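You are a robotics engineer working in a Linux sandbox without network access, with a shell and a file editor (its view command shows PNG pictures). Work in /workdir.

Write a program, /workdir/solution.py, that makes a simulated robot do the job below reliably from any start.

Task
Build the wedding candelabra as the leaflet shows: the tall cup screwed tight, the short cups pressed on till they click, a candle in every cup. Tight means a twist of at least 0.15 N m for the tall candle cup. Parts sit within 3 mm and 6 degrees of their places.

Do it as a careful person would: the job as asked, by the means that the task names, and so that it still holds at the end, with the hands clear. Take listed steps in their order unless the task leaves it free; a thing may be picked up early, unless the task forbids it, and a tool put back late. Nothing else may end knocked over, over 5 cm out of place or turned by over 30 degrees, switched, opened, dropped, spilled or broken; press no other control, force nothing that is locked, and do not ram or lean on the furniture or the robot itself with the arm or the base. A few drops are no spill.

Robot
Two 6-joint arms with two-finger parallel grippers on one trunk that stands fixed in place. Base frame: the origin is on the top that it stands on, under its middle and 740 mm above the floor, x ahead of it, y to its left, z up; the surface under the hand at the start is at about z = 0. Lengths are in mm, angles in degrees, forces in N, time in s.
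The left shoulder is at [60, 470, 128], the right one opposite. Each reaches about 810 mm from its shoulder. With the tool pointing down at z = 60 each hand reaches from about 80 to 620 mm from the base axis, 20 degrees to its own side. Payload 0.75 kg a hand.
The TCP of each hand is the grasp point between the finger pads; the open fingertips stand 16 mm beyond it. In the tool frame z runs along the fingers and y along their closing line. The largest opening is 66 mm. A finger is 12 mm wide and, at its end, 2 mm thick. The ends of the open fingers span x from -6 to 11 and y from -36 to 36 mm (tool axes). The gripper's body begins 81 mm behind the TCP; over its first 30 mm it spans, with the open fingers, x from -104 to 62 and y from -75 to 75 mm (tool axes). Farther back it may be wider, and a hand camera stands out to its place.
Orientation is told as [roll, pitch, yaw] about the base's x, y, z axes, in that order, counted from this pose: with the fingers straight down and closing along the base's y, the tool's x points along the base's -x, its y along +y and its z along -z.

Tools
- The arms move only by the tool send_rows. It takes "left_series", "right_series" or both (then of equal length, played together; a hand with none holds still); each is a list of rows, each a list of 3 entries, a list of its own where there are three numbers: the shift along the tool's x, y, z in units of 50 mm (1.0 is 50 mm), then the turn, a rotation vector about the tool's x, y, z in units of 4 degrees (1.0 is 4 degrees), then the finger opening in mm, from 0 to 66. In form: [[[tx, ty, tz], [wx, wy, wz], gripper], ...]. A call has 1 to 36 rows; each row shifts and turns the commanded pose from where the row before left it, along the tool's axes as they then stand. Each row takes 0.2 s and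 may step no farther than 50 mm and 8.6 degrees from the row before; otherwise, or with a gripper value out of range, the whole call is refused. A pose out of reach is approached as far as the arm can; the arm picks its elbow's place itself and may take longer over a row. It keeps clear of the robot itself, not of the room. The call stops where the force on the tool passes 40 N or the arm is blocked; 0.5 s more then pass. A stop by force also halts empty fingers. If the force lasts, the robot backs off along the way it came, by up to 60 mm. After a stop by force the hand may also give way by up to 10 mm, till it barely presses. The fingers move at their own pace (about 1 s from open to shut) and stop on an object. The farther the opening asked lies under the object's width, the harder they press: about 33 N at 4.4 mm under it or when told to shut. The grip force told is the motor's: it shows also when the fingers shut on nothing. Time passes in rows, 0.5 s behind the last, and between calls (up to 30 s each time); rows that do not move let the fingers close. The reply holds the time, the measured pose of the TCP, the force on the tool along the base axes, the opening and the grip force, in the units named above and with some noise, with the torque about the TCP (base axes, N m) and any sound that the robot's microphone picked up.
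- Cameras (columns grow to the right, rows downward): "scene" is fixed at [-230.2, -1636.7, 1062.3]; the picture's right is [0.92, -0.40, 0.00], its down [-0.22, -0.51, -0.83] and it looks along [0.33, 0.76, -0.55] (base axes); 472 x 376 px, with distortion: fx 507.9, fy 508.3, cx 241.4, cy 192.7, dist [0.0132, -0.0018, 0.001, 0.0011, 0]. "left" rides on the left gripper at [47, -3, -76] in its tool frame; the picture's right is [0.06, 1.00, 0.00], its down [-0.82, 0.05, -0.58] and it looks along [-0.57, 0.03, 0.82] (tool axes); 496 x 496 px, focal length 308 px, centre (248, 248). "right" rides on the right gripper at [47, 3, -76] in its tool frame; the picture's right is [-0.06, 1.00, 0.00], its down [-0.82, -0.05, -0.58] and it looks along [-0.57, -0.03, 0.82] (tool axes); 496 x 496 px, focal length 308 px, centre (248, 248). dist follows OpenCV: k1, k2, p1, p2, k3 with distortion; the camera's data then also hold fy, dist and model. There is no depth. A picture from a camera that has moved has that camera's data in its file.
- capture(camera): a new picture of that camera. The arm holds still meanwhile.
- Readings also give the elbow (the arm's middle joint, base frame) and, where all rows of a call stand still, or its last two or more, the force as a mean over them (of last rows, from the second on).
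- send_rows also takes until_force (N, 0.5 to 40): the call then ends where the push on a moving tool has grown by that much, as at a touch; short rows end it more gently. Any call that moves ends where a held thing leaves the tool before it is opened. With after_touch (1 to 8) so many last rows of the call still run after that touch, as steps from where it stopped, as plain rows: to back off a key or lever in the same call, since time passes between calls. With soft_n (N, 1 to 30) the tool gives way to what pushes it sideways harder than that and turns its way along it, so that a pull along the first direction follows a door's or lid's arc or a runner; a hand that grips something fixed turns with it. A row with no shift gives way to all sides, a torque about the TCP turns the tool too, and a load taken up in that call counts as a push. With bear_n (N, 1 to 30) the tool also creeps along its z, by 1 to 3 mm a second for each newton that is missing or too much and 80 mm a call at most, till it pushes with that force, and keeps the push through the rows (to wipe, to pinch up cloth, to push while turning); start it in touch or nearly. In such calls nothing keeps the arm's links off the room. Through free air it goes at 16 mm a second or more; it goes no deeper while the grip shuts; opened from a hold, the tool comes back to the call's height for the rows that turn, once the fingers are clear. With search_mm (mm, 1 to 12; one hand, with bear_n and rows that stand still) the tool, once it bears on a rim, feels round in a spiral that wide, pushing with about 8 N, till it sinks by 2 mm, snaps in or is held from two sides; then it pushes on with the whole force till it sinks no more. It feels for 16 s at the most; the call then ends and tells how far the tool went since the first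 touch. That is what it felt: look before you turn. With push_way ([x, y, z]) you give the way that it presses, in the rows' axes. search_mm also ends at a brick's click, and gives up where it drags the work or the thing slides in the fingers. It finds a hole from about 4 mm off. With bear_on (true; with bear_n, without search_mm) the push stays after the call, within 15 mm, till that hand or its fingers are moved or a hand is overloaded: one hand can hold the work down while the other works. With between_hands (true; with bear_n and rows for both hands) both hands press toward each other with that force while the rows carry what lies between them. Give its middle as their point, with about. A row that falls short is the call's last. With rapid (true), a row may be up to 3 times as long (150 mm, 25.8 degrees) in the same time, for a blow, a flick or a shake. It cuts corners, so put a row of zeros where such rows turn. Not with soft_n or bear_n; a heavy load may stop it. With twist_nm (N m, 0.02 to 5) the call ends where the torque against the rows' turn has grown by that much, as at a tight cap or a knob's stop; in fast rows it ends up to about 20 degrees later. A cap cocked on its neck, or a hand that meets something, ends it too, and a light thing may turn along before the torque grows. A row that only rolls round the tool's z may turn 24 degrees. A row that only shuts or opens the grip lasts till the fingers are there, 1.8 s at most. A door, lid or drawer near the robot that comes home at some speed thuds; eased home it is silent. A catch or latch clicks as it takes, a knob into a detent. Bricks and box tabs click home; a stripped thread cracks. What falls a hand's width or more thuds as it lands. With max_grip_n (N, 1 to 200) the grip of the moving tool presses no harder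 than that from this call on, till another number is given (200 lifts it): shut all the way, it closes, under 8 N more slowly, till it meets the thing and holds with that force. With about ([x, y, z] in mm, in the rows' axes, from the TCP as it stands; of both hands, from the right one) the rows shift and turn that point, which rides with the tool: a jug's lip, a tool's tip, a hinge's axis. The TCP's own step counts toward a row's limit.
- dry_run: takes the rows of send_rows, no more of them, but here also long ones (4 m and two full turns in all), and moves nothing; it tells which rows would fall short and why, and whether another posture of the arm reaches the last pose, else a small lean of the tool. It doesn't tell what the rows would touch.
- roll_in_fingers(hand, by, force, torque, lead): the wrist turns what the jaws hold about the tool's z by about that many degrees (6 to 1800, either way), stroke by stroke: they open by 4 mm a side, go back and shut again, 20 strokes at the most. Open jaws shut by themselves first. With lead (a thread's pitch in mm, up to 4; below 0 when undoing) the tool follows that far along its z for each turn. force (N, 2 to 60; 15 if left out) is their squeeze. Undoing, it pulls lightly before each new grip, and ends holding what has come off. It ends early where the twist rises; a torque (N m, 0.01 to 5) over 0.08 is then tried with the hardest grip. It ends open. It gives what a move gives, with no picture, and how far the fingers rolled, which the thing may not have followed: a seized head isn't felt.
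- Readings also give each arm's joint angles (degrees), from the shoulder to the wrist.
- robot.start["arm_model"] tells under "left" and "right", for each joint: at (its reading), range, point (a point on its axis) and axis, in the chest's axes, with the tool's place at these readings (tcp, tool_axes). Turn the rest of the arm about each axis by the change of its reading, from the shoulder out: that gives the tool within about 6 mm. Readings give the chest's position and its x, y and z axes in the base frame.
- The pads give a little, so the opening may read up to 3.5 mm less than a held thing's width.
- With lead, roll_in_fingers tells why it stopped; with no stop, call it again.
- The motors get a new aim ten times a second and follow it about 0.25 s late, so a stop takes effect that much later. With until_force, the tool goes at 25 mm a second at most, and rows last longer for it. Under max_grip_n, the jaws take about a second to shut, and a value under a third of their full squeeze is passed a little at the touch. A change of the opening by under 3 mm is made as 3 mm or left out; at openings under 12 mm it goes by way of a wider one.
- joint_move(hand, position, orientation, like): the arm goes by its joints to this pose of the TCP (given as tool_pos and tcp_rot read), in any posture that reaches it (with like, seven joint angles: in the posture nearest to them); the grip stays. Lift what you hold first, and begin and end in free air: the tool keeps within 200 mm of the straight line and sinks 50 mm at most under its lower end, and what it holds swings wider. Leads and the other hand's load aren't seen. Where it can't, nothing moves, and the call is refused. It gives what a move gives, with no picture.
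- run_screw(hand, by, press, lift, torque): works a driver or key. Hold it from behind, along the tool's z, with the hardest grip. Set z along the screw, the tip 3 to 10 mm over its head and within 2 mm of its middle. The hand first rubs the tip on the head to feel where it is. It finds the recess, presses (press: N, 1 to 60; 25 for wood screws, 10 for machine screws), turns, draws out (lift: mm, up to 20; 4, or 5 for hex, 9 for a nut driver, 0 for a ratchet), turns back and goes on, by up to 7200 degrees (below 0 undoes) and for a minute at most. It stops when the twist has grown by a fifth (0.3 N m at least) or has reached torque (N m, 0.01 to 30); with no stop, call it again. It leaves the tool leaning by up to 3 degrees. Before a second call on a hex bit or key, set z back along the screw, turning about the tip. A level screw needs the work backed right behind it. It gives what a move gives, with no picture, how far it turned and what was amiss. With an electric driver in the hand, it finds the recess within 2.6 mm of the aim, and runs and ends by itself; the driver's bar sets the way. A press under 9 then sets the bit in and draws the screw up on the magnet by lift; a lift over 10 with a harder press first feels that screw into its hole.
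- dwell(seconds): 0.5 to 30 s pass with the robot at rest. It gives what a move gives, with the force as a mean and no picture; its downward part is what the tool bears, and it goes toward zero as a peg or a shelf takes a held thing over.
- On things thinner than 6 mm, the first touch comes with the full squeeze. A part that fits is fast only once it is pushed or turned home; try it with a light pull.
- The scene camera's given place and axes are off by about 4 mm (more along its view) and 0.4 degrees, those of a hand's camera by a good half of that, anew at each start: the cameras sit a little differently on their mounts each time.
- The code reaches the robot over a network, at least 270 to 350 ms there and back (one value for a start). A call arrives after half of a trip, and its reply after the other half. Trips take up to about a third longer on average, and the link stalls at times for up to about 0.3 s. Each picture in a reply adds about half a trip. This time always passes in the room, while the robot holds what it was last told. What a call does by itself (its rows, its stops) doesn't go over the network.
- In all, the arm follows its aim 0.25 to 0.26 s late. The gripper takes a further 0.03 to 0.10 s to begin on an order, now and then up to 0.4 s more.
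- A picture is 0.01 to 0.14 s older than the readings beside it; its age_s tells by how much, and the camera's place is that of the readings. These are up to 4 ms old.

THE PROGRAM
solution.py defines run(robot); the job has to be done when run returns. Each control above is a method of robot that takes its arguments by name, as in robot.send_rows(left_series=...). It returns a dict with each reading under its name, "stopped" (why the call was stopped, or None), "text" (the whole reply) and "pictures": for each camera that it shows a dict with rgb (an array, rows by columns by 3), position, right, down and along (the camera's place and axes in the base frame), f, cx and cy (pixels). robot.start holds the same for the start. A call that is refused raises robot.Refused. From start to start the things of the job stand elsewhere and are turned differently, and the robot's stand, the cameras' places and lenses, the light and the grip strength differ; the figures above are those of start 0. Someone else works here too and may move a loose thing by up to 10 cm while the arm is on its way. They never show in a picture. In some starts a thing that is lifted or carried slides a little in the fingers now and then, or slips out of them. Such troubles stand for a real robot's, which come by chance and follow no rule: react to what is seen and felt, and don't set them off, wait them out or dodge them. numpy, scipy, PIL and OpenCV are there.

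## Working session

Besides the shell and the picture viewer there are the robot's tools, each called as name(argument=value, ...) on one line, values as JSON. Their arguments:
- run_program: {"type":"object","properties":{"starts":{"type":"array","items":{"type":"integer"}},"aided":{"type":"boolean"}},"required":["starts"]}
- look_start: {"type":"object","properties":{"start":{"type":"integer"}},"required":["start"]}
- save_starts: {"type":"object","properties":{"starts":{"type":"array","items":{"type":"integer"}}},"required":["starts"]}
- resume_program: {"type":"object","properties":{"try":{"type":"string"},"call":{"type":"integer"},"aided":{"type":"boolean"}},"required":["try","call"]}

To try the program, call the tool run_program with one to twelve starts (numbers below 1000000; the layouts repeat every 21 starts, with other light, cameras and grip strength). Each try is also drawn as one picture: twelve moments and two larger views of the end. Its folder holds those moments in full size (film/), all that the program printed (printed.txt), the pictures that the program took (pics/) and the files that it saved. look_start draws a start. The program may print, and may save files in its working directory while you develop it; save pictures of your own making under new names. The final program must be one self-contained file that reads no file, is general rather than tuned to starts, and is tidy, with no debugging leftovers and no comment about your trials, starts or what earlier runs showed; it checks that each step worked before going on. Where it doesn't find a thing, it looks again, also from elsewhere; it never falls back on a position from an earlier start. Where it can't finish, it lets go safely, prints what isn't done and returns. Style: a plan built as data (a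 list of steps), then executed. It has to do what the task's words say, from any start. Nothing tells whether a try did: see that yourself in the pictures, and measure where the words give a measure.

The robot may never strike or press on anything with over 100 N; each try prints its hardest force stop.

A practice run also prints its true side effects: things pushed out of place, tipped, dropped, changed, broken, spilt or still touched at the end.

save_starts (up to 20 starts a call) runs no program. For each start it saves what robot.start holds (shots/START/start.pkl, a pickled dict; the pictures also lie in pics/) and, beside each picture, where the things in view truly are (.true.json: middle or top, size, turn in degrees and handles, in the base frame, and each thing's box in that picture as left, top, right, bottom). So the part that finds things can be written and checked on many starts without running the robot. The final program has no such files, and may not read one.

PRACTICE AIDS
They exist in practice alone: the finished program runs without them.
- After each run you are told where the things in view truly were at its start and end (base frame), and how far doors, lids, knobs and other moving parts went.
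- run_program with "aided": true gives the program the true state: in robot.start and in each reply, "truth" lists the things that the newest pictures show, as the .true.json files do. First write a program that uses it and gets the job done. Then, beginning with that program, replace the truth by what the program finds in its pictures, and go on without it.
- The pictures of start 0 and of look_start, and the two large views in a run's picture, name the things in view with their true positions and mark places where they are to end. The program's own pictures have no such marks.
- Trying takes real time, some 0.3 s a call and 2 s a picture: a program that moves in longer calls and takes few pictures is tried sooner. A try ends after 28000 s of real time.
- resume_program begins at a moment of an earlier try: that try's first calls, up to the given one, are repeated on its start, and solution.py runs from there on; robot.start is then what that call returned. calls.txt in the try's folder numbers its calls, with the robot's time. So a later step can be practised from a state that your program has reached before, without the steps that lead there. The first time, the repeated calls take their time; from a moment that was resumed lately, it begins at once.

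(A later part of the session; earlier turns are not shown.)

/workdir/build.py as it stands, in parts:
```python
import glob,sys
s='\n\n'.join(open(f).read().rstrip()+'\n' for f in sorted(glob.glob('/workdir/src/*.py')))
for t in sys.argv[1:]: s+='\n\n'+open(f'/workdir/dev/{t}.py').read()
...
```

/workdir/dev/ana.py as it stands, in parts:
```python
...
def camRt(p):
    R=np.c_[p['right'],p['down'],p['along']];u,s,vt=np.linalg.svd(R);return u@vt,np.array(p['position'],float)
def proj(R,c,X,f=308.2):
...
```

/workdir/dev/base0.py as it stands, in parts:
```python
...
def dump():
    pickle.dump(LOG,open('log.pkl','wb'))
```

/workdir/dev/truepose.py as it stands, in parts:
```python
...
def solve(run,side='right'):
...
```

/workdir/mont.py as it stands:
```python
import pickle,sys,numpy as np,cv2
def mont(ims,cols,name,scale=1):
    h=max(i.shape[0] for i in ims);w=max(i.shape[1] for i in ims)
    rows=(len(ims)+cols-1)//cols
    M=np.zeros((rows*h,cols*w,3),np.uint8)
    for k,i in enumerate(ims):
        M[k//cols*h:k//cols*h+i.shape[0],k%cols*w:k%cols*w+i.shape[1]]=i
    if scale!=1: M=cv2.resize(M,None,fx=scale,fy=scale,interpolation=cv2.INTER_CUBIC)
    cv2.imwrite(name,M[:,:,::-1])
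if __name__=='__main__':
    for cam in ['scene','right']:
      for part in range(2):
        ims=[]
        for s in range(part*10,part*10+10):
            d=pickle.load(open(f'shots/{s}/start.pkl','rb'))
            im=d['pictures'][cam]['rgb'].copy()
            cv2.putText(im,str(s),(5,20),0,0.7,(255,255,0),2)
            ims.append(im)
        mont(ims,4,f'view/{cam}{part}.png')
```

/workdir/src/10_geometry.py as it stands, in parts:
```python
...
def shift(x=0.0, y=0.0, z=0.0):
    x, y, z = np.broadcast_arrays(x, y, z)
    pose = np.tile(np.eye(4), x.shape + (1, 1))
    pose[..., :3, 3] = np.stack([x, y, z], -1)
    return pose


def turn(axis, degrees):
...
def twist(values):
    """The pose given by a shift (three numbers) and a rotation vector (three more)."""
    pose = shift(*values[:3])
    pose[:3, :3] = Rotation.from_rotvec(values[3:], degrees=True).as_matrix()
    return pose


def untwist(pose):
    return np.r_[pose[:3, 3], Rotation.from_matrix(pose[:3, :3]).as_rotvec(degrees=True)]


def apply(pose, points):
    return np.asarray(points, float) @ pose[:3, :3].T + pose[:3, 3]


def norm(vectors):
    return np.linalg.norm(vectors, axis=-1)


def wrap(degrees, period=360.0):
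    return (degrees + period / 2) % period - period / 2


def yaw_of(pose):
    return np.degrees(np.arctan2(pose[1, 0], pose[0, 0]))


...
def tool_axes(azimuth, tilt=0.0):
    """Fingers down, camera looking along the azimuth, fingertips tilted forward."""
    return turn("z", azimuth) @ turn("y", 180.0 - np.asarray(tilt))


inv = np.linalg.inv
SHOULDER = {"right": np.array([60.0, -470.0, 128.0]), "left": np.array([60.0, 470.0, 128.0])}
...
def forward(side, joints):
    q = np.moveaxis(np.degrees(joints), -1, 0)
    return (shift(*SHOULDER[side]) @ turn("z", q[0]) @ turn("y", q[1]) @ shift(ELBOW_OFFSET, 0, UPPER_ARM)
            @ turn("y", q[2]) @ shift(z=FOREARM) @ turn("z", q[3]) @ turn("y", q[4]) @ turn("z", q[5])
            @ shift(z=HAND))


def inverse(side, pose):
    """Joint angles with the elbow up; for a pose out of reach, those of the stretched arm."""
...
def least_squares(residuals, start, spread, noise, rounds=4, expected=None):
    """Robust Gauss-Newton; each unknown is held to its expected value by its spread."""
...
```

View /workdir/view/a.png

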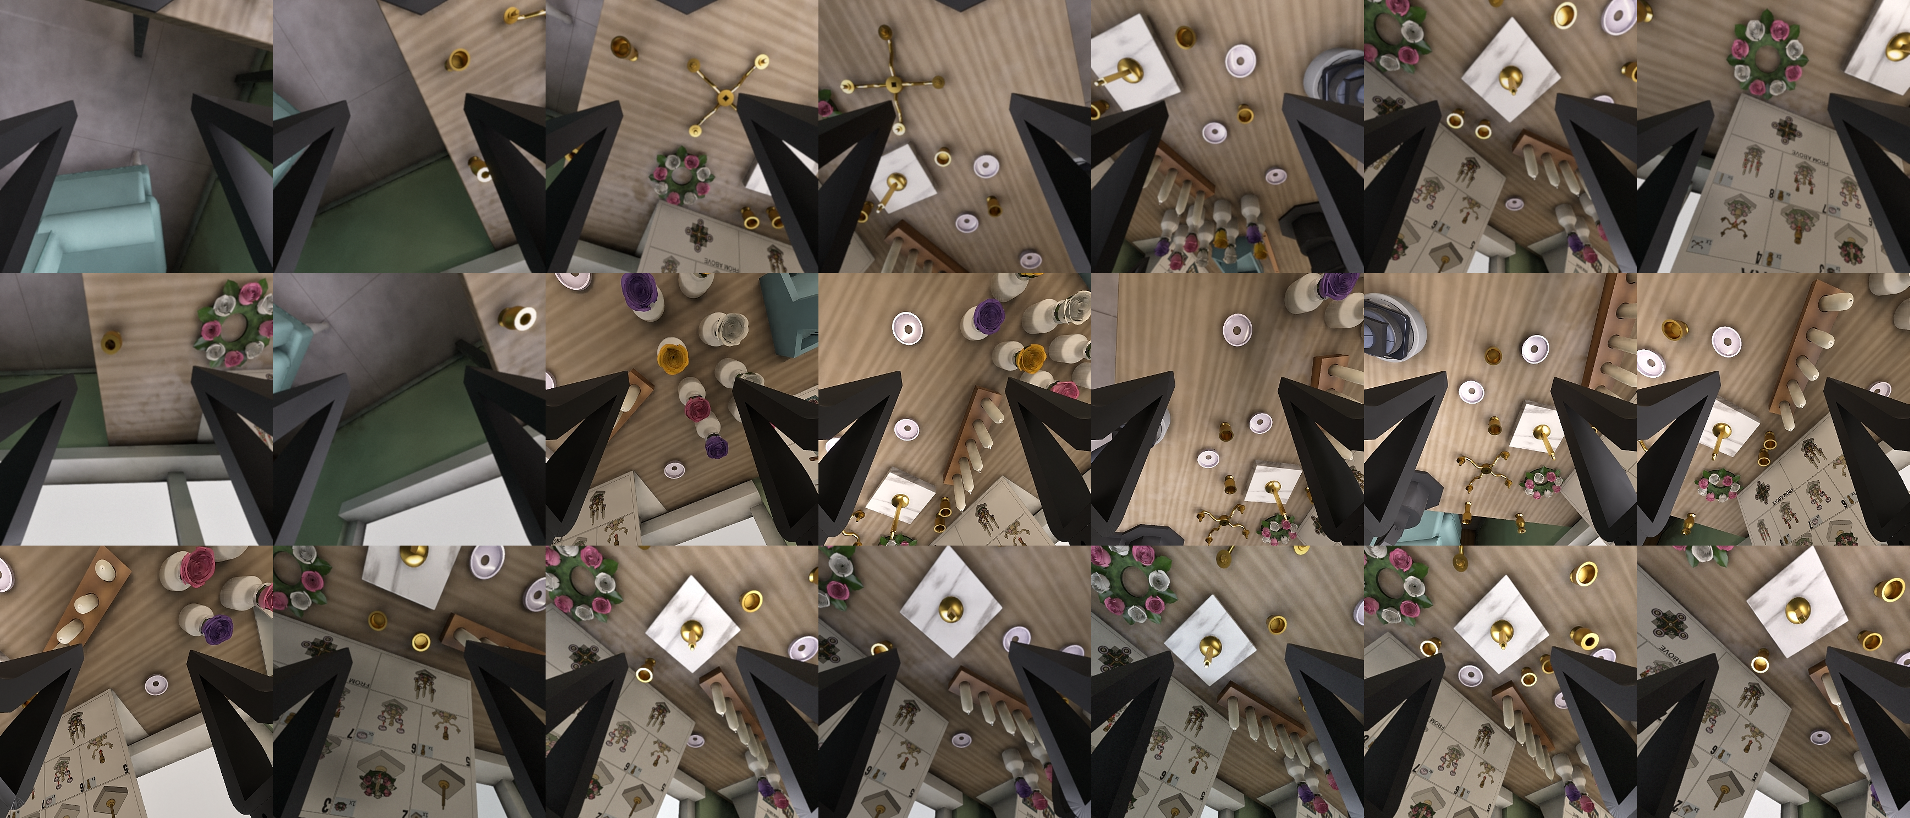

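```bash
cd /workdir; cat > src/20_shapes.py <<'E'
# ---------------------------------------------------------------- the parts' shapes

def circle(radius, z, count, phase=0.0):
    angle = np.radians(phase + np.arange(count) * 360.0 / count)
    return np.c_[radius * np.cos(angle), radius * np.sin(angle), np.full(count, float(z))]


class Lathe:
    """A turned solid, given by the corners (radius, height) of its section, counter-clockwise."""

    def __init__(self, *corners):
        self.corners = np.array(corners, float)
        self.steps = np.roll(self.corners, -1, 0) - self.corners
        self.normals = self.steps[:, ::-1] * [1, -1] / norm(self.steps)[:, None]
        section = np.zeros((520, 280), np.uint8)
        cv2.fillPoly(section, [np.int32(self.corners * 4)], 1)
        self.section = cv2.erode(section, np.ones((3, 3))) > 0

    def contains(self, points):
        row, column = np.int32(points[..., 2] * 4), np.int32(norm(points[..., :2]) * 4)
        return self.section[row.clip(0, 519), column.clip(0, 279)] & (row > 0)

    def edges(self, eye):
        """Points on the outlines and sharp rims seen from eye, and the edges' directions there."""
        points, ways = [], []
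        for i, ((radius, z), step, normal) in enumerate(zip(self.corners, self.steps, self.normals)):
            if radius > 0:
                rim = circle(radius, z, int(np.clip(radius * 2.5, 12, 56)))
                sight = np.c_[rim[:, :2] @ eye[:2] / radius - radius, eye[2] - rim[:, 2]]
                before, after = sight @ self.normals[i - 1] > 0, sight @ normal > 0
                rim = rim[(before != after) | (before & (normal @ self.normals[i - 1] < 0.55))]
                points.append(rim)
                ways.append(np.cross([0, 0, 1], rim) / radius)
            count = int(norm(step) / 2.5)
            if count and normal[0] > 0.3:
                r, h = (self.corners[i] + np.outer((np.arange(count) + 0.5) / count, step)).T
                cosine = (r - normal[1] * (eye[2] - h) / normal[0]) / max(norm(eye[:2]), 1e-6)
                r, h, cosine = (values[abs(cosine) < 1] for values in (r, h, cosine))
                for sign in (-1, 1):
                    angle = np.arctan2(eye[1], eye[0]) + sign * np.arccos(cosine)
                    outward = np.c_[np.cos(angle), np.sin(angle)]
                    points.append(np.c_[outward * r[:, None], h])
                    ways.append(np.c_[outward * step[0], np.full(len(h), step[1])] / norm(step))
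        return np.vstack(points), np.vstack(ways)


class Block:
    """A square prism. Its edges are those of its top, and with upright=True its two outlines as well."""

    def __init__(self, half, bottom, top, count, upright=False):
        self.half, self.bottom, self.top, self.count, self.upright = half, bottom, top, count, upright

    def contains(self, points):
        z = points[..., 2]
        return (abs(points[..., :2]).max(-1) < self.half - 0.3) & (z > self.bottom) & (z < self.top - 0.3)

    def edges(self, eye):
        points, ways = [], []
        along = np.linspace(-0.85, 0.85, self.count)
        for quarter in turn("z", np.arange(4) * 90.0):
            points.append(apply(quarter, [(self.half, self.half * s, self.top) for s in along]))
            ways.append(np.tile(quarter[:3, 1], (self.count, 1)))
            x, y, _ = apply(quarter.T, eye)
            if self.upright and (x > self.half) != (y > self.half):
                heights = np.arange(self.bottom + 4, self.top, 3.0)
                points.append(apply(quarter, [(self.half, self.half, z) for z in heights]))
                ways.append(np.tile([0, 0, 1.0], (len(heights), 1)))
        return np.vstack(points), np.vstack(ways)


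@dataclass(eq=False)
class Shape:
    name: str
    solids: list            # (solid, its place in the part)
    bulk: list              # (x, y, radius, top): upright cylinders that enclose the part
    marks: list = ()        # (colour, points, weight): the colours by which it is spotted
    period: float = 0.0     # the turn after which it looks the same; 0 for a round part
    pale: bool = False      # brighter than all round it
    width: float = 0.0      # where the fingers hold it
    grip_height: float = 0.0

    @property
    def height(self):
        return max(top for *_, top in self.bulk)

    def hides(self, points, eye):
        """Which of the points lie behind the part, seen from eye."""
        rays = (eye - points) / norm(eye - points)[:, None]
        probes = points[:, None] + rays[:, None] * np.r_[1.2:12:1.2, 12:130:2.5][:, None]
        return np.any([solid.contains(probes - place).any(1) for solid, place in self.solids], 0)

    def edges(self, eye):
        found = [solid.edges(eye - place) for solid, place in self.solids]
        points = np.vstack([points + place for (points, _), (_, place) in zip(found, self.solids)])
        seen = ~self.hides(points, eye)
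        return points[seen], np.vstack([ways for _, ways in found])[seen]


def round_part(name, section, width, grip_height, marks, **more):
    solid = Lathe(*section)
    return Shape(name, [(solid, MIDDLE)], [(0, 0, *solid.corners.max(0))], marks, width=width,
                 grip_height=grip_height, **more)


def brass_marks(*heights):
    return [("brass", circle(6, z, 4), 1 / len(heights)) for z in heights]


MIDDLE = np.zeros(3)
ARM_ENDS = circle(85, 0, 4)
ROSES = circle(48, 0, 8)
PLINTH_TOP, DOME_TOP, POST_TOP, STUD_TOP = 22.0, 34.0, 104.0, 117.0
PAN_TOP, STEP_TOP, PIN_TOP = 21.0, 26.0, 38.0

SLAB = Shape("plinth", [(Block(64.7, 0, PLINTH_TOP, 14), MIDDLE)],
             [(0, 0, 22, DOME_TOP), (0, 0, 6.5, STUD_TOP)] + [(x, y, 46, 23) for x, y, _ in circle(46, 0, 4, 45)],
             [("white", np.r_[circle(55, 22, 4), circle(77, 22, 4, 45), circle(60, 22, 8, 22.5)], 0.8),
              ("white", np.r_[circle(77, 22, 4), circle(84, 22, 8, 22.5)], -0.8),
              ("brass", circle(13, 28, 6), 0.3)], period=90, pale=True)
POST = Shape("post", [(Lathe((0, 22), (22, 22), (22, 26), (15, 32), (9, DOME_TOP), (0, DOME_TOP)), MIDDLE),
                      (Block(4.5, DOME_TOP, POST_TOP, 3, upright=True), MIDDLE),
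                      (Lathe((0, POST_TOP), (3, POST_TOP), (3, 116), (2.2, STUD_TOP), (0, STUD_TOP)), MIDDLE)],
             [(0, 0, 6.5, STUD_TOP)], period=90)
ROSE = Lathe((0, 12), (6, 13), (12, 21), (14, 30), (12.5, 35), (8, 38), (0, 39))
RING = Shape("rose ring", [(Lathe((22.7, 0), (57, 0), (57, 8), (22.7, 8)), MIDDLE)] + [(ROSE, p) for p in ROSES],
             [(0, 0, 68, 16)] + [(x, y, 14, 39) for x, y, _ in ROSES],
             [("pink", np.vstack([circle(8, 32, 5) + p for p in ROSES[::2]]), 0.7), ("green", circle(28, 8, 8), 0.4)],
             period=90, width=27, grip_height=33)
ARM_END = Shape("arm's end", [(Lathe((0, 18), (12.5, 18), (12.5, PAN_TOP), (7, PAN_TOP), (7, STEP_TOP), (4, STEP_TOP),
                                     (4, 36), (2.7, PIN_TOP), (0, PIN_TOP)), MIDDLE)], [(0, 0, 12.5, PIN_TOP)])
CROSSPIECE = Shape("crosspiece",
                   [(Lathe((0, 0), (15, 0), (15, 14), (0, 14)), MIDDLE), (Block(4.9, 14, 14, 4), MIDDLE)]
                   + [(ARM_END.solids[0][0], p) for p in ARM_ENDS],
                   [(0, 0, 15, 14)] + [(x, y, 12.5, PIN_TOP) for x, y, _ in ARM_ENDS]
                   + [(x, y, 5, 18) for r in (24, 38, 52, 66) for x, y, _ in circle(r, 0, 4)],
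                   [("brass", circle(10, 12, 4, 45), 0.25), ("brass", np.r_[circle(30, 8, 4), circle(55, 8, 4)], 0.3),
                    ("brass", np.r_[circle(79, 21, 4), circle(91, 21, 4)], 0.55)], period=90, width=30, grip_height=16)
COLUMN = round_part("column", [(7, 0), (13.5, 0), (13.5, 3), (9.5, 7), (9.5, 12), (14, 19), (16, 27), (14.5, 36),
                               (9, 45), (14, 51), (14, 56), (7, 56)], 32, 36, brass_marks(12, 27, 40))
TALL_CUP = round_part("tall cup", [(0, 0), (11, 0), (11, 3), (8.7, 6), (8.7, 31), (14, 36), (14, 57.5), (15.3, 58.5),
                                   (15.3, 60), (12.4, 60), (11, 56), (11, 38), (0, 38)], 28, 53, brass_marks(15, 32, 48))
SHORT_CUP = round_part("short cup", [(0, 0), (11.5, 0), (11.5, 3), (8.5, 6), (8.5, 11), (14, 15), (14, 36.5),
                                     (15.3, 37.5), (15.3, 39), (12.4, 39), (11, 35), (11, 17), (0, 17)], 28, 32,
                       brass_marks(12, 22, 32))
DISH = round_part("drip dish", [(7.4, 0), (27, 0), (27, 13), (24, 13), (24, 3), (7.4, 3)], 54, 18,
                  [("white", circle(18, 8, 8), 1.0), ("white", circle(36, 8, 8), -0.8)], pale=True)
CANDLE = round_part("candle", [(0, 0), (10.5, 0), (10.5, 92), (9, 101), (3, 109), (0, 109)], 21, 70,
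                    [("wax", circle(5, z, 4), 1 / 3) for z in (40, 65, 90)])


@dataclass(eq=False)
class Thing:
    shape: Shape
    pose: np.ndarray        # in the base frame; while it is held, in the tool's frame
    placed: bool = False

    @property
    def xy(self):
        return self.pose[:2, 3]
E
cat > src/30_vision.py <<'E'
# ---------------------------------------------------------------- pictures

def mount_of(side):
    """The hand camera's pose in the tool frame, as it is meant to be."""
    sign = 1 if side == "right" else -1
    pose = shift(47.0, 2.8 * sign, -75.7)
    axes = [[-0.0599 * sign, -0.8166, -0.574], [0.9982, -0.049 * sign, -0.0344 * sign], [0.0, -0.5751, 0.8181]]
    pose[:3, :3] = Rotation.from_matrix(axes).as_matrix()
    return pose


def finger_outline(gap, sign):
    """Corners of a finger as the hand camera sees it: outer edge, two tip corners, inner edge."""
    corners = np.array([[14.06, 16.14, -15], [8.64, 0.07, 16], [-1.51, -0.12, 15.31], [-18.2, 4.58, -30]])
    return (corners + [0, gap / 2, 0]) * [1, sign, 1]


def ramp(values, low, high):
    return np.clip((values - low) / (high - low), 0, 1)


def likeness(colour, rgb):
    """How much pixels look like a colour, from 0 to 1; rgb is scaled so that the table is about 1, 1, 1."""
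    red, green, blue = np.moveaxis(np.log(rgb + 0.06), -1, 0)
    warm, yellow = red - green, green - blue
    if colour == "brass":
        return ramp(yellow - 0.3 * warm, 0.13, 0.3) * ramp(warm, -0.3, -0.15)
    if colour == "white":
        return ramp(-yellow - warm, 0.16, 0.28) * ramp(blue, 0.15, 0.4) * ramp(warm, -0.42, -0.3)
    if colour == "pink":
        return ramp(warm - yellow, 0.45, 0.75) * ramp(warm, 0.1, 0.25)
    if colour == "green":
        return ramp(-warm, 0.28, 0.42)
    if colour == "rack":
        return ramp(warm, 0.08, 0.16) * ramp(yellow, -0.05, 0.02) * ramp(-yellow, -0.45, -0.3)
    if colour == "wax":
        return ramp(-warm, 0.03, 0.08) * ramp(-warm, -0.26, -0.2) * ramp(yellow, -0.2, -0.13) * ramp(green, -0.7, -0.4)
    return ramp(-np.hypot(warm, yellow), -0.16, -0.1) * ramp(green, -0.9, -0.6)


class View:
    """One picture of a hand camera, with the joint readings that go with it."""

    def __init__(self, arm, picture):
        self.arm, self.gap, self.focal = arm, arm.gap, picture["f"]
        self.centre = np.array([picture["cx"], picture["cy"]]) - 0.5
        self.joints = inverse(arm.side, arm.camera_bias @ camera_pose(picture) @ inv(mount_of(arm.side)))
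        self.image = cv2.GaussianBlur(picture["rgb"], (0, 0), 0.6)
        self.clear = np.zeros(self.image.shape[:2], np.uint8)
        self.clear[3:-3, 3:-3] = 1
        for sign in (-1, 1):
            outer, near, far, inner = self.pixels(apply(inv(arm.mount), finger_outline(self.gap, sign)))
            side = self.centre[0] + sign * 400
            corners = [near + (outer - near) * 9, near, far, far + (inner - far) * 9, (side, 900)]
            cv2.fillPoly(self.clear, [np.int32(corners)], 0)
            cv2.fillPoly(self.clear, [np.int32([far + (0, 18), (side, 225), (side, 900)])], 0)
        self.clear = cv2.erode(self.clear, np.ones((7, 7)))

    @property
    def tool(self):
        return self.arm.true_pose(self.joints)

    @property
    def camera(self):
        return self.tool @ self.arm.mount

    def pixels(self, points):
        """Projects points that are given in the camera's frame."""
        return points[..., :2] / np.maximum(points[..., 2:], 1.0) * self.focal + self.centre

    def project(self, points):
        return self.pixels(apply(inv(self.camera), points))

    def sample(self, pixels, image=None):
        image = self.image if image is None else image
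        return cv2.remap(image, np.float32(pixels.clip(-9, 999)), None, cv2.INTER_LINEAR).astype(np.float32)

    def shows(self, pixels):
        column, row = np.moveaxis(np.int32(pixels.clip(0, len(self.clear) - 1)), -1, 0)
        return self.clear[row, column] > 0

    def colours(self, pixels):
        return self.sample(pixels) / self.arm.table_colour


def camera_pose(picture):
    pose = shift(*picture["position"])
    pose[:3, :3] = Rotation.from_matrix(np.c_[picture["right"], picture["down"], picture["along"]]).as_matrix()
    return pose


class Edges:
    """Points on a model's edges in one view, with the picture's edges found across each of them."""

    def __init__(self, view, pose, points, ways, span, pale=False):
        self.view, self.points, self.span = view, points, span
        self.to_camera = inv(view.camera) @ pose
        self.pixels = view.pixels(apply(self.to_camera, points))
        along = view.pixels(apply(self.to_camera, points + 0.1 * ways)) - self.pixels
        along /= norm(along)[:, None] + 1e-9
        self.normals = along[:, ::-1] * [1, -1]
        self.steps = np.arange(-span - 1, span + 1.1, 0.5)
        across = self.pixels[:, None] + self.normals[:, None] * self.steps[:, None]
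        profile = np.mean([view.sample(across + along[:, None] * s) for s in (-1.2, 0, 1.2)], 0)
        change = profile[:, 2:] - profile[:, :-2]
        slope = np.maximum(-change[..., 2], 0) if pale else norm(change) / 1.4
        left, middle, right = slope[:, :-2], slope[:, 1:-1], slope[:, 2:]
        peak = (middle > left) & (middle >= right) & (middle > 3.5)
        self.offsets = self.steps[2:-2] + 0.25 * (left - right) / np.minimum(left - 2 * middle + right, -1e-6) * peak
        self.strength = peak * middle / (middle + (25 if pale else 12))

    def moved(self, motion):
        """How far across the edges the points move in the picture, for a motion in the model's frame."""
        return ((self.view.pixels(apply(self.to_camera @ motion, self.points)) - self.pixels) * self.normals).sum(1)

    def nearest(self, expected, window):
        """The offset and the strength of the best edge near the expected offset, for each point."""
        merit = self.strength * np.exp(-0.5 * ((self.offsets - np.reshape(expected, (-1, 1))) / window) ** 2)
        rows, best = np.arange(len(merit)), merit.argmax(1)
        return self.offsets[rows, best], merit[rows, best]


def edges_of(view, shape, pose, span, others=()):
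    """The edges of a part that a view should show; others are the things that may hide them."""
    eye = view.camera[:3, 3]
    points, ways = shape.edges(apply(inv(pose), eye))
    seen = view.shows(view.project(apply(pose, points)))
    for other in others:
        if seen.any():
            into = inv(other.pose)
            seen[seen] = ~other.shape.hides(apply(into @ pose, points[seen]), apply(into, eye))
    if seen.sum() < max(10, 0.2 * len(seen)):
        return None
    return Edges(view, pose, points[seen], ways[seen], span, pale=shape is SLAB)


def fit(shape, pose, views, spread, others=()):
    """Moves a part's pose, by about the spread (x, y, z and turns about them), till its edges match the views.

    Returns the pose, and from 0 to 1 how well the edges are borne out.
    """
    spread = np.maximum(np.array(spread, float), 1e-3)
    start, random, quality = pose, np.random.default_rng(0), 0.0
    for narrowing in (1.0, 0.3, 0.0):
        found = []
        for view in views:
            scale = view.focal / norm(view.camera[:3, 3] - pose[:3, 3])
            span = np.ceil(3 + narrowing * scale * 2 * (spread[:3].max() + spread[3:].max()))
            found.append(edges_of(view, shape, pose, min(span, 40), others))
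        found = [edges for edges in found if edges]
        if not found:
            return pose, 0.0
        slopes = [np.transpose([edges.moved(twist(step)) / 0.01 for step in 0.01 * np.eye(6)]) for edges in found]
        gone, best = untwist(inv(start) @ pose), np.zeros(6)
        for share in (1.0, 0.4, 0.15) if narrowing else ():
            trials = np.vstack([best, best + random.normal(size=(500, 6)) * spread * narrowing * share])
            merit = -0.006 * (((trials + gone) / spread) ** 2).sum(1) * sum(len(s) for s in slopes)
            for edges, slope in zip(found, slopes):
                blur = 1.4 + 0.12 * edges.span * share
                field_ = ndimage.gaussian_filter1d(ndimage.maximum_filter1d(edges.strength, 3), blur) * blur
                index = np.int32((trials @ slope.T + edges.span) * 2 + 0.5).clip(0, field_.shape[1] - 1)
                merit += field_[np.arange(len(slope)), index].sum(1)
            best = trials[merit.argmax()]
        slope = np.vstack(slopes)
        for window in (2.0, 1.5, 1.0, 0.8):
            offset, merit = np.hstack([edges.nearest(s @ best, window) for edges, s in zip(found, slopes)])
            weight = merit / (1 + (offset - slope @ best) ** 2)
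            best = np.linalg.solve(slope.T @ (slope * weight[:, None]) + np.diag(spread ** -2.0),
                                   slope.T @ (weight * offset) - gone / spread ** 2)
        pose, quality = pose @ twist(best), float(np.mean(merit > 0.25))
    return pose, quality


class Mosaic:
    """The colours that several views show over a stretch of the table, at any height."""
    CELL = 3.0

    def __init__(self, views, low, high):
        self.views, self.layers = views, {}
        self.grid = np.stack(np.meshgrid(*(np.arange(a, b, self.CELL) for a, b in zip(low, high)), indexing="ij"), -1)

    def layer(self, colour, z):
        if (colour, z) not in self.layers:
            points = np.dstack([self.grid, np.full(self.grid.shape[:2], z)])
            total, count = np.zeros((2,) + points.shape[:2], np.float32)
            for view in self.views:
                pixels = view.project(points)
                weight = view.shows(pixels) * ramp(-norm(points - view.camera[:3, 3]), -750, -350)
                total += weight * likeness(colour, view.colours(pixels))
                count += weight
            self.layers[colour, z] = total / (count + 0.05)
        return self.layers[colour, z]

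    def spot(self, shape, most, base=0.0, least=0.3):
        """The likeliest poses of a part that stands at the height base, going by its colours."""
        yaws = np.arange(0, shape.period or 1, 4.0)
        scores = np.zeros((len(yaws),) + self.grid.shape[:2], np.float32)
        for score, yaw in zip(scores, yaws):
            for colour, points, weight in shape.marks:
                layer = self.layer(colour, base + points[0, 2])
                for x, y, _ in apply(turn("z", yaw), points) / self.CELL:
                    move = np.float32([[1, 0, -y], [0, 1, -x]])
                    score += weight / len(points) * cv2.warpAffine(layer, move, layer.shape[::-1])
        score = cv2.GaussianBlur(scores.max(0), (0, 0), 1.0)
        peaks = np.argwhere((score == ndimage.maximum_filter(score, 9)) & (score > least))
        peaks = sorted(peaks, key=lambda peak: -score[tuple(peak)])[:most]
        return [(shift(*self.grid[i, j], base) @ turn("z", yaws[scores[:, i, j].argmax()]), float(score[i, j]))
                for i, j in peaks]
E
cat > src/40_arm.py <<'E'
# ---------------------------------------------------------------- the arms

class Arm:
    """One arm. All poses given to it and taken from it are true ones, corrected by its calibration."""

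    # joint offsets, shift and lean of the foot, shift and turn of the camera, sag of shoulder, elbow and wrist
    ERROR_SPREAD = np.array([2.0] * 6 + [4, 4, 4, 0.3, 0.3] + [2, 2, 3, 0.25, 0.25, 0.25] + [0.5, 0.5, 1.0])

    def __init__(self, robot, side):
        self.robot, self.side, self.reply = robot, side, robot.start
        self.errors = np.zeros(len(self.ERROR_SPREAD))
        self.command, self.opening, self.held = self.reading, OPEN, None
        picture = robot.start["pictures"][side]
        self.camera_bias = shift(*((self.reading @ mount_of(side))[:3, 3] - picture["position"]))
        self.table_colour = np.ones(3)

    @property
    def reading(self):
        roll, pitch, yaw = self.reply[self.side + "_tcp_rot"]
        return shift(*self.reply[self.side + "_tool_pos"]) @ turn("z", yaw) @ turn("y", pitch) @ turn("x", roll) @ tool_axes(0)

    @property
    def gap(self):
        return self.reply[self.side + "_finger_gap"]

    @property
    def pose(self):
        return self.true_pose(inverse(self.side, self.reading))

    @property
    def mount(self):
        return twist(self.errors[11:17] * [1, 1, 1, 0, 0, 0]) @ mount_of(self.side) @ twist(self.errors[11:17] * [0, 0, 0, 1, 1, 1])

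    def deflection(self, joints):
        """How far the joints truly are from their readings, in radians."""
        _, shoulder, elbow, _, wrist, _ = np.moveaxis(joints, -1, 0)
        hand = 0.09 * np.sin(shoulder + elbow + wrist)
        forearm = 0.42 * np.sin(shoulder + elbow) + hand
        upper_arm = 0.13 * np.cos(shoulder) + 0.66 * np.sin(shoulder) + forearm
        sag = np.stack([0 * hand, upper_arm, forearm, 0 * hand, hand, 0 * hand], -1)
        return np.radians(self.errors[:6] + sag * np.insert(self.errors[17:], [0, 2, 3], 0))

    def foot(self):
        shoulder = shift(*SHOULDER[self.side])
        return shoulder @ twist(np.r_[self.errors[6:11], 0]) @ inv(shoulder)

    def true_pose(self, joints):
        return self.foot() @ forward(self.side, joints + self.deflection(joints))

    def joints_for(self, pose):
        """The joint readings at which the tool truly has this pose."""
        true = inverse(self.side, inv(self.foot()) @ pose)
        return true - self.deflection(true - self.deflection(true))


OPEN = 66.0
E
cat > dev/off.py <<'E'
# offline helpers
import pickle,sys,time,glob,json
sys.path.insert(0,'/workdir')
exec('\n'.join(open(f).read() for f in sorted(glob.glob('/workdir/src/*.py'))))
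from mont import mont
np.set_printoptions(suppress=True,precision=2,linewidth=200)
class FakeRobot:
    def __init__(s,start): s.start=start
def load(st,run='008'):
    D=pickle.load(open(f'/workdir/runs/{run}_start{st}/log.pkl','rb'));rb=FakeRobot(D['start'])
    arms={s:Arm(rb,s) for s in('right','left')};V=[]
    for t,s,p,r in D['log']:
        arms[s].reply=r;v=View(arms[s],p);v.tag=t;V.append(v)
    return arms,V,D['start']['truth']
def draw(view,items,scale=2,box=None):
    im=cv2.resize(view.image,None,fx=scale,fy=scale,interpolation=cv2.INTER_CUBIC)
    for shape,pose in items:
        P,_=shape.edges(apply(inv(pose),view.camera[:3,3]));u=view.project(apply(pose,P));ok=view.shows(u)
        for (x,y),o in zip((u+.5)*scale-.5,ok):
            if 0<=x<im.shape[1]-1 and 0<=y<im.shape[0]-1: im[int(y+.5),int(x+.5)]=(0,255,255) if o else (255,0,0)
    if box is not None:
        c,h=box;x,y=np.int32(np.clip(c,h,496-h)*scale);h=int(h*scale);im=im[y-h:y+h,x-h:x+h]
    return im
E
python3 - <<'E'
exec(open('dev/off.py').read())
ims=[]
for st in (0,1,3,11,13,16,18):
    arms,V,th=load(st)
    for s,a in arms.items():
        vs=[v for v in V if v.arm is a and v.tag=='st']
        g=np.stack(np.meshgrid(np.arange(120,480,6.),np.arange(-450,100,6.) if s=='right' else np.arange(-100,250,6.),[0.]),-1)[:,:,0]
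        C=[];M=[]
        for v in vs:
            u=v.project(g);c=v.sample(u)[v.shows(u)];C.append(c)
            if len(c)>300: M.append(np.median(c,0)[1].round())
        a.table_colour=np.median(np.vstack(C),0);print(st,s,a.table_colour,M)
    if st in(0,13,16):
      for v in (V[10],V[36]):
        c=v.image/v.arm.table_colour
        ims+=[v.image*v.clear[...,None]]+[np.uint8(np.dstack([likeness(k,c) for k in ks])*255) for ks in(('brass','green','white'),('rack','wood','wax'))]
mont(ims,6,'view/a.png',.63)
E
```

```text
0 right [102.  87.  71.] [np.float32(125.0), np.float32(107.0), np.float32(96.0), np.float32(82.0), np.float32(75.0), np.float32(76.0), np.float32(82.0)]
0 left [104.  89.  69.] [np.float32(90.0), np.float32(84.0), np.float32(102.0), np.float32(87.0), np.float32(91.0), np.float32(84.0)]
1 right [163. 143. 123.] [np.float32(161.0), np.float32(148.0), np.float32(149.0), np.float32(160.0), np.float32(121.0), np.float32(129.0), np.float32(112.0)]
1 left [131. 112.  91.] [np.float32(100.0), np.float32(108.0), np.float32(123.0), np.float32(136.0), np.float32(107.0), np.float32(97.0)]
3 right [141. 124. 109.] [np.float32(142.0), np.float32(128.0), np.float32(140.0), np.float32(126.0), np.float32(98.0), np.float32(108.0), np.float32(109.0)]
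3 left [114. 101.  84.] [np.float32(86.0), np.float32(107.0), np.float32(115.0), np.float32(113.0), np.float32(101.0), np.float32(94.0)]
11 right [138. 126. 112.] [np.float32(142.0), np.float32(129.0), np.float32(127.0), np.float32(139.0), np.float32(115.0), np.float32(107.0), np.float32(108.0)]
11 left [134. 116.  96.] [np.float32(102.0), np.float32(107.0), np.float32(134.0), np.float32(125.0), np.float32(126.0), np.float32(114.0)]
13 right [148. 130. 112.] [np.float32(144.0), np.float32(137.0), np.float32(130.0), np.float32(135.0), np.float32(122.0), np.float32(117.0), np.float32(103.0)]
13 left [121. 104.  83.] [np.float32(104.0), np.float32(99.0), np.float32(112.0), np.float32(114.0), np.float32(94.0), np.float32(100.0)]
16 right [131. 113.  96.] [np.float32(126.0), np.float32(123.0), np.float32(108.0), np.float32(115.0), np.float32(105.0), np.float32(106.0), np.float32(104.0)]
16 left [131. 109.  86.] [np.float32(91.0), np.float32(112.0), np.float32(111.0), np.float32(127.0), np.float32(110.0), np.float32(99.0)]
18 right [141. 122. 106.] [np.float32(140.0), np.float32(127.0), np.float32(128.0), np.float32(135.0), np.float32(106.0), np.float32(98.0), np.float32(110.0)]
18 left [110.  97.  80.] [np.float32(84.0), np.float32(91.0), np.float32(108.0), np.float32(109.0), np.float32(96.0), np.float32(90.0)]
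```

View /workdir/view/a.png

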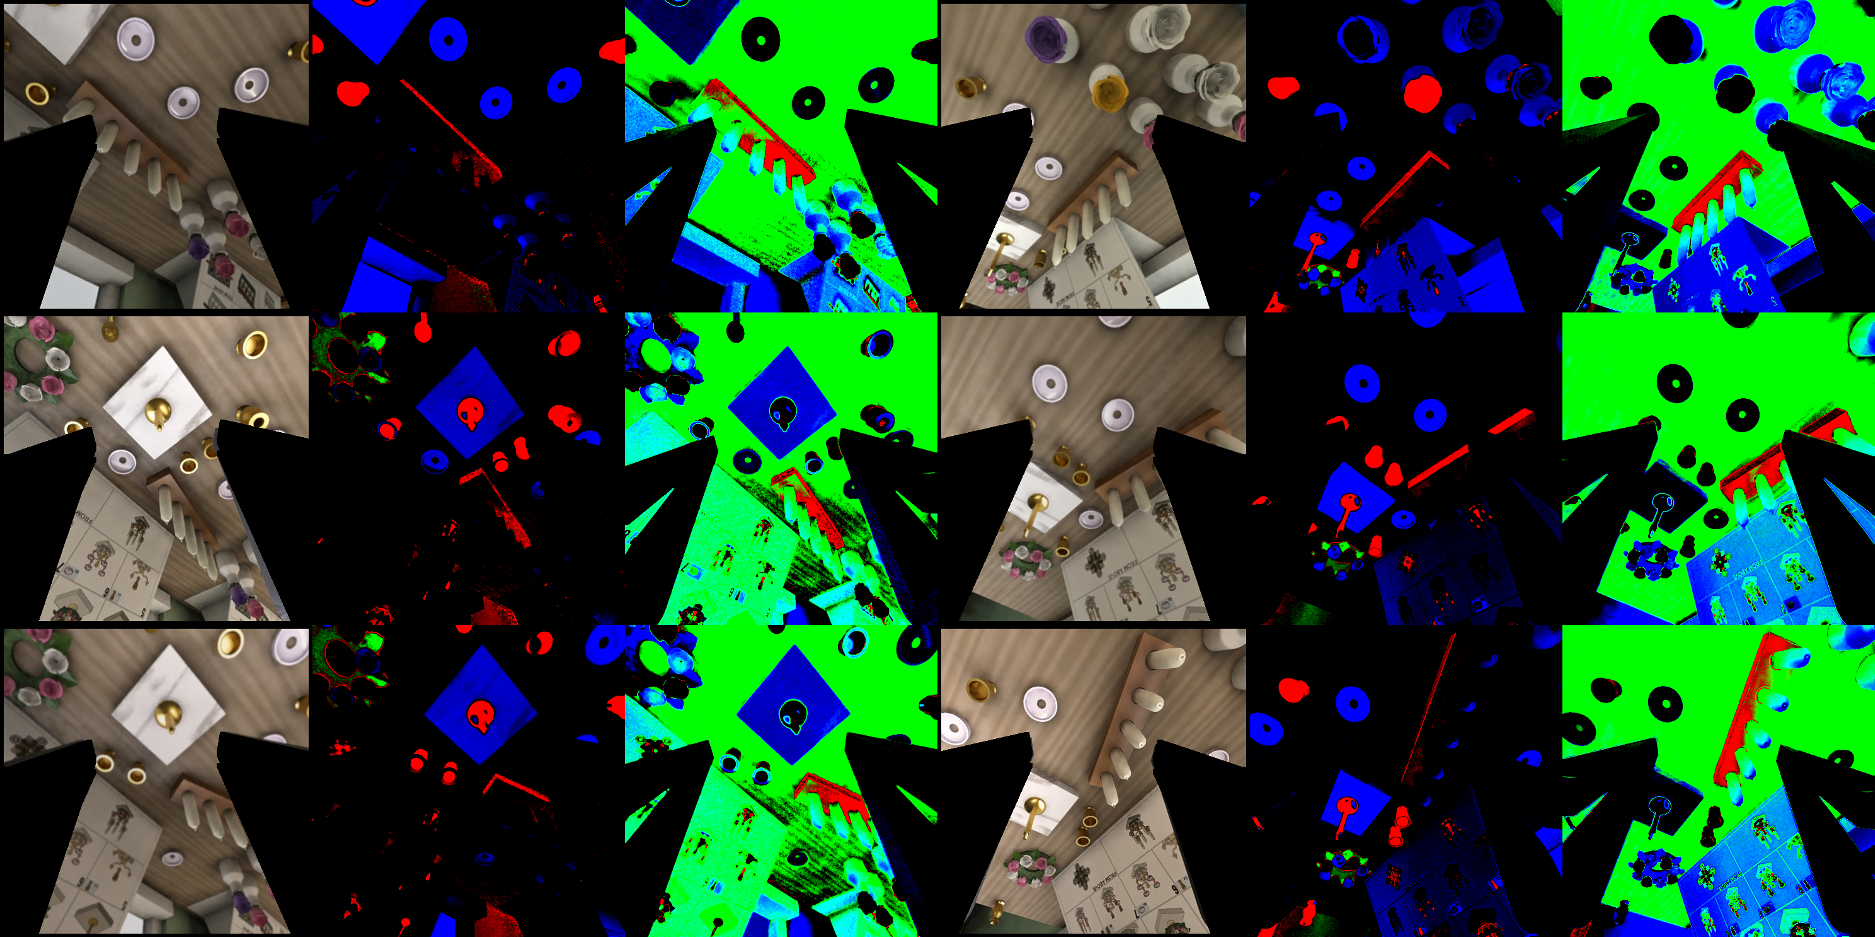

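```bash
cd /workdir; cat > src/50_calibration.py <<'E'
# ---------------------------------------------------------------- calibration

@dataclass
class Sighting:
    """Edge points of a landmark (of the fingers, where there is none) and where a view shows them."""
    view: View
    landmark: Thing
    points: np.ndarray
    pixels: np.ndarray
    normals: np.ndarray


def sighting_from(edges, landmark, expected=0.0):
    offset, merit = edges.nearest(expected, 1.0)
    good = merit > 0.25
    return Sighting(edges.view, landmark, edges.points[good],
                    (edges.pixels + edges.normals * offset[:, None])[good], edges.normals[good])


def sight_landmark(view, landmark, guess, spread):
    if norm(view.camera[:3, 3] - guess[:3, 3]) > 620:
        return None
    pose, quality = fit(landmark.shape, guess, [view], spread)
    edges = edges_of(view, landmark.shape, pose, 3)
    return sighting_from(edges, landmark) if edges and quality > (0.75 if landmark.shape is SLAB else 0.55) else None


def sight_fingers(view):
    points, ways = [], []
    for sign in (-1, 1):
        corners = finger_outline(view.gap, sign)
        for a, b in zip(corners, corners[1:]):
            points.append(a + np.outer(np.linspace(0.15, 0.85, 6), b - a))
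            ways.append(np.tile(sign * (b - a) / norm(b - a), (6, 1)))
    points, ways = np.vstack(points), np.vstack(ways)
    edges = Edges(view, view.tool, points, ways, 30, pale=True)
    slope = np.transpose([edges.moved(twist(step)) for step in np.eye(6)[:3]])
    trials = np.array(list(product(np.arange(-6, 6.1, 0.5), repeat=3))) * [1, 1, 1.4]
    index = np.int32((trials @ slope.T + edges.span) * 2 + 0.5).clip(0, edges.strength.shape[1] - 1)
    merit = ndimage.gaussian_filter1d(edges.strength, 2.5)[np.arange(len(slope)), index].sum(1)
    return sighting_from(edges, None, slope @ trials[merit.argmax()])


def adjust(sightings, noises):
    """Fits the arms' errors and the landmarks' places to the sightings; returns the typical miss in pixels."""
    views = list(dict.fromkeys(s.view for s in sightings))
    arms = list(dict.fromkeys(view.arm for view in views))
    landmarks = list(dict.fromkeys(s.landmark for s in sightings if s.landmark))
    counts = [len(s.points) for s in sightings]
    points, pixels, normals = (np.vstack([getattr(s, name) for s in sightings]) for name in ("points", "pixels", "normals"))
    which_view = np.array([views.index(s.view) for s in sightings])
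    which_landmark = np.array([landmarks.index(s.landmark) if s.landmark else -1 for s in sightings])
    focal = np.repeat([s.view.focal for s in sightings], counts)[:, None]
    pixels = pixels - np.repeat([s.view.centre for s in sightings], counts, 0)
    joints, size = np.array([view.joints for view in views]), len(Arm.ERROR_SPREAD)

    def residuals(x):
        tools, cameras = np.zeros((2, len(views), 4, 4))
        for i, arm in enumerate(arms):
            arm.errors = x[i * size:(i + 1) * size]
            own = [view.arm is arm for view in views]
            tools[own] = arm.true_pose(joints[own])
            cameras[own] = tools[own] @ arm.mount
        for landmark, (u, v, yaw) in zip(landmarks, x[len(arms) * size:].reshape(-1, 3)):
            landmark.pose = shift(u, v) @ turn("z", yaw)
        frames = np.where((which_landmark < 0)[:, None, None], tools[which_view],
                          np.array([landmark.pose for landmark in landmarks])[which_landmark])
        into = np.repeat(inv(cameras)[which_view] @ frames, counts, 0)
        seen = np.einsum("nij,nj->ni", into[:, :3, :3], points) + into[:, :3, 3]
        return ((seen[:, :2] / seen[:, 2:] * focal - pixels) * normals).sum(1)

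    places = np.ravel([(*landmark.xy, yaw_of(landmark.pose)) for landmark in landmarks])
    x = np.r_[np.hstack([arm.errors for arm in arms]), places]
    spread = np.hstack([Arm.ERROR_SPREAD] * len(arms) + [(99, 99, 99 if t.shape.period else 1e-3) for t in landmarks])
    for noise in noises:
        x = least_squares(residuals, x, spread, noise, 2, np.r_[np.zeros(len(arms) * size), places])
    return float(np.median(abs(residuals(x))))
E
cat > dev/cal.py <<'E'
exec(open('/workdir/dev/off.py').read())
LOW,HIGH=(0,-790),(640,290)
def align(things,truth):
    A=[];B=[]
    for t in things:
        c=[np.array(u['centre'][:2]) for u in truth if u['name'].split()[-1]==t.shape.name.split()[-1]]
        if c:
            c=min(c,key=lambda c:norm(c-t.xy))
            if norm(c-t.xy)<40: A.append(t.xy);B.append(c)
    A=np.array(A);B=np.array(B);a=A-A.mean(0);b=B-B.mean(0);ang=np.degrees(np.arctan2((a[:,0]*b[:,1]-a[:,1]*b[:,0]).sum(),(a*b).sum()))
    return shift(*B.mean(0))@turn('z',ang)@shift(*-A.mean(0))
def calib(st):
    arms,V,th=load(st);t0=time.time()
    for s,a in arms.items():
        g=np.stack(np.meshgrid(np.arange(120,480,6.),np.arange(-450,100,6.) if s=='right' else np.arange(-100,250,6.),[0.]),-1)[:,:,0]
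        a.table_colour=np.median(np.vstack([v.sample(v.project(g))[v.shows(v.project(g))] for v in V if v.arm is a]),0)
    R=[v for v in V if v.arm.side=='right' and v.tag=='st']
    c=[(Mosaic([v],LOW,HIGH).spot(SLAB,1) or [(None,0)])[0] for v in R]
    pl=Thing(SLAB,max(c,key=lambda c:c[1])[0]);S=[]
    for v in V:
        c=Mosaic([v],pl.xy-170,pl.xy+170).spot(SLAB,1,least=.45)
        if c:
            g=c[0][0];g=g@turn('z',wrap(yaw_of(pl.pose)-yaw_of(g),90)*-1+yaw_of(pl.pose)-yaw_of(g))
            s=sight_landmark(v,pl,g,(2,2,10,3,3,2))
            if s: S.append(s)
    F=[sight_fingers(v) for a in arms.values() for v in [v for v in V if v.arm is a][::4]]
    m=adjust(S+F,(10,3,1,.4));n=[sum(s.view.arm is a for s in S) for a in arms.values()];t1=time.time()
    D=[]
    for a in arms.values():
      vs=[v for v in V if v.arm is a]
      for p,sc in Mosaic(vs,LOW,HIGH).spot(DISH,8,least=.4):
        if norm(p[:2,3]-pl.xy)>85 and all(norm(p[:2,3]-d.xy)>40 for d in D):
            q=[fit(DISH,p,[v],(4,4,0,0,0,0))[1] for v in vs];
            if sorted(q)[-2]>.6: D.append(Thing(DISH,p))
    for sp in(4,1.5):
        S=[s for v in V for t in [pl]+D for s in [sight_landmark(v,t,t.pose,(sp,sp,sp/3,.2,.2,.5 if t is pl else 0))] if s]
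        m2=adjust(S+F,(1,.4))
    A=align([pl]+D,th)
    print(st,n,'med %.2f %.2f'%(m,m2),len(S),'t %.1f %.1f'%(t1-t0,time.time()-t1),'align',untwist(A)[[0,1,5]],[min(norm(apply(A,t.pose[:3,3])[:2]-u['centre'][:2]) for u in th).round(1).item() for t in [pl]+D])
    for a in arms.values(): print('   ',a.errors)
    return arms,V,th,pl,D,A,S
if __name__=='__main__':
  for st in map(int,sys.argv[1:]):
    arms,V,th,pl,D,A,S=calib(st)
    pickle.dump(({k:(a.errors,a.table_colour) for k,a in arms.items()},pl.pose,[d.pose for d in D],A),open(f'/workdir/dev/cal{st}.pkl','wb'))
E
export OMP_NUM_THREADS=1 OPENBLAS_NUM_THREADS=1; (python3 dev/cal.py 0 1 3 11 > /tmp/o1 2>&1 & python3 dev/cal.py 13 16 18 > /tmp/o2 2>&1; wait); cat /tmp/o1 /tmp/o2 | tail -40
```

```text
Traceback (most recent call last):
  File "/workdir/dev/cal.py", line 44, in <module>
    arms,V,th,pl,D,A,S=calib(st)
                       ~~~~~^^^^
  File "/workdir/dev/cal.py", line 27, in calib
    m=adjust(S+F,(10,3,1,.4));n=[sum(s.view.arm is a for s in S) for a in arms.values()];t1=time.time()
  File "<string>", line 620, in adjust
  File "<string>", line 112, in least_squares
  File "<string>", line 611, in residuals
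IndexError: index -1 is out of bounds for axis 0 with size 0
Traceback (most recent call last):
  File "/workdir/dev/cal.py", line 44, in <module>
    arms,V,th,pl,D,A,S=calib(st)
                       ~~~~~^^^^
  File "/workdir/dev/cal.py", line 27, in calib
    m=adjust(S+F,(10,3,1,.4));n=[sum(s.view.arm is a for s in S) for a in arms.values()];t1=time.time()
  File "<string>", line 620, in adjust
  File "<string>", line 112, in least_squares
  File "<string>", line 611, in residuals
IndexError: index -1 is out of bounds for axis 0 with size 0
```

```bash
cd /workdir; sed -i 's/self.normals = along\[:, ::-1\] \* \[1, -1\]/self.normals = along[:, ::-1] * [-1, 1]/' src/30_vision.py; sed -i 's/np.tile(sign \* (b - a)/np.tile(sign * (a - b)/' src/50_calibration.py
export OMP_NUM_THREADS=1 OPENBLAS_NUM_THREADS=1; (python3 dev/cal.py 0 1 3 11 > /tmp/o1 2>&1 & python3 dev/cal.py 13 16 18 > /tmp/o2 2>&1; wait); cat /tmp/o1 /tmp/o2 | tail -40
```

```text
0 [13, 12] med 0.13 0.30 157 t 4.8 7.2 align [ 3.55 -1.03  0.12] [0.6, 0.4, 0.4, 1.2, 0.1]
    [-1.08 -0.1   0.37  2.59  0.87  0.45  0.13 -0.52 -1.28  0.5  -0.52 -2.09  0.92  1.04  0.22 -0.03  0.07  0.91  0.29 -1.12]
    [ 0.41 -0.18  0.61 -1.75 -0.13 -0.5  -0.13  0.52  1.63  0.1  -0.07  0.18  0.38  0.49  0.17  0.23 -0.14  0.18 -0.3   0.37]
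1 [17, 13] med 0.14 0.29 130 t 4.9 6.0 align [-5.29 -0.14  0.12] [0.9, 0.3, 0.7, 0.6, 0.7]
    [ 0.61 -0.83 -0.04 -2.48 -1.09  0.06  0.1   2.91 -2.54 -0.18  0.58  2.25  0.91 -0.05 -0.   -0.19  0.07  0.19  0.03 -0.16]
    [-0.82 -0.26  0.22  2.16 -2.07  0.46 -0.1  -2.91  0.99  0.4   0.13 -0.7   0.13 -0.21 -0.14  0.22 -0.01  0.24 -0.24 -0.23]
3 [18, 15] med 0.12 0.29 136 t 5.0 6.6 align [ 2.08 -1.47  0.2 ] [0.7, 0.5, 0.5, 0.8, 0.2]
    [-0.83 -0.09 -0.2   1.66  1.53 -1.51  0.39  1.2  -1.86  0.02 -0.13 -0.1   0.71 -1.04 -0.06 -0.02  0.2   0.36 -0.01  0.18]
    [-0.74 -0.43 -0.    1.38 -0.27  0.52 -0.39 -1.2   1.34  0.37  0.24 -2.44  0.66  2.7   0.01  0.07  0.02  0.33 -0.03  0.23]
11 [16, 15] med 0.12 0.21 128 t 4.8 6.1 align [ 0.9  -1.01 -0.02] [0.5, 0.5, 0.4, 0.2, 0.2]
    [-0.29  0.33 -0.17  1.18  0.38 -1.38  0.16  0.85 -2.23  0.28 -0.22  0.07 -0.57  1.52  0.07 -0.06  0.12  0.15 -0.12 -0.39]
    [-0.29  0.22  0.24  1.22  0.16 -1.38 -0.15 -0.85  0.87  0.31 -0.27  1.76  0.94 -3.15  0.1   0.08  0.04  0.16 -0.28 -0.07]
13 [17, 11] med 0.13 0.26 148 t 4.9 7.5 align [ 3.18  0.05 -0.13] [0.1, 0.3, 0.4, 0.4, 0.5]
    [-0.08 -0.55  0.37  0.64  0.14 -2.6  -0.1   0.63 -2.03  0.17  0.25  3.72  2.   -2.72 -0.07  0.14 -0.01  0.15  0.02 -0.53]
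    [ 0.7   0.15  0.66 -1.54  0.9  -5.41  0.11 -0.63  1.59  0.33 -0.43 -0.59 -0.67 -2.45  0.32 -0.12 -0.15  0.17 -0.63  0.53]
16 [15, 7] med 0.12 0.29 114 t 5.1 6.1 align [-1.07 -1.33 -0.49] [0.2, 0.4, 0.1, 0.7, 0.7]
    [ 0.46  0.15  0.25 -0.06 -1.59 -1.79  0.04  2.11 -0.85  0.22  0.09 -3.17  1.71  2.4   0.05 -0.1   0.04  0.07 -0.2  -0.84]
    [-0.59 -0.14  0.04  3.48  0.85 -1.72 -0.04 -2.11  0.45  0.31  0.31  3.18 -0.06 -5.69  0.03  0.06  0.05  0.03 -0.19 -0.06]
18 [15, 17] med 0.11 0.23 115 t 5.2 6.1 align [-3.31  1.35  0.15] [0.4, 0.4, 0.2, 0.3, 0.4]
    [ 0.63 -0.17 -0.13 -2.7  -0.27 -0.25 -0.17  1.31 -2.79 -0.08  0.02  2.97  1.   -0.91 -0.03  0.1   0.04  0.2  -0.12 -0.43]
    [ 0.02  0.18  0.35 -0.74 -1.46  1.42  0.17 -1.31  0.45  0.16 -0.45  0.09 -1.59  0.63  0.02 -0.08  0.08  0.18 -0.29  0.03]
```

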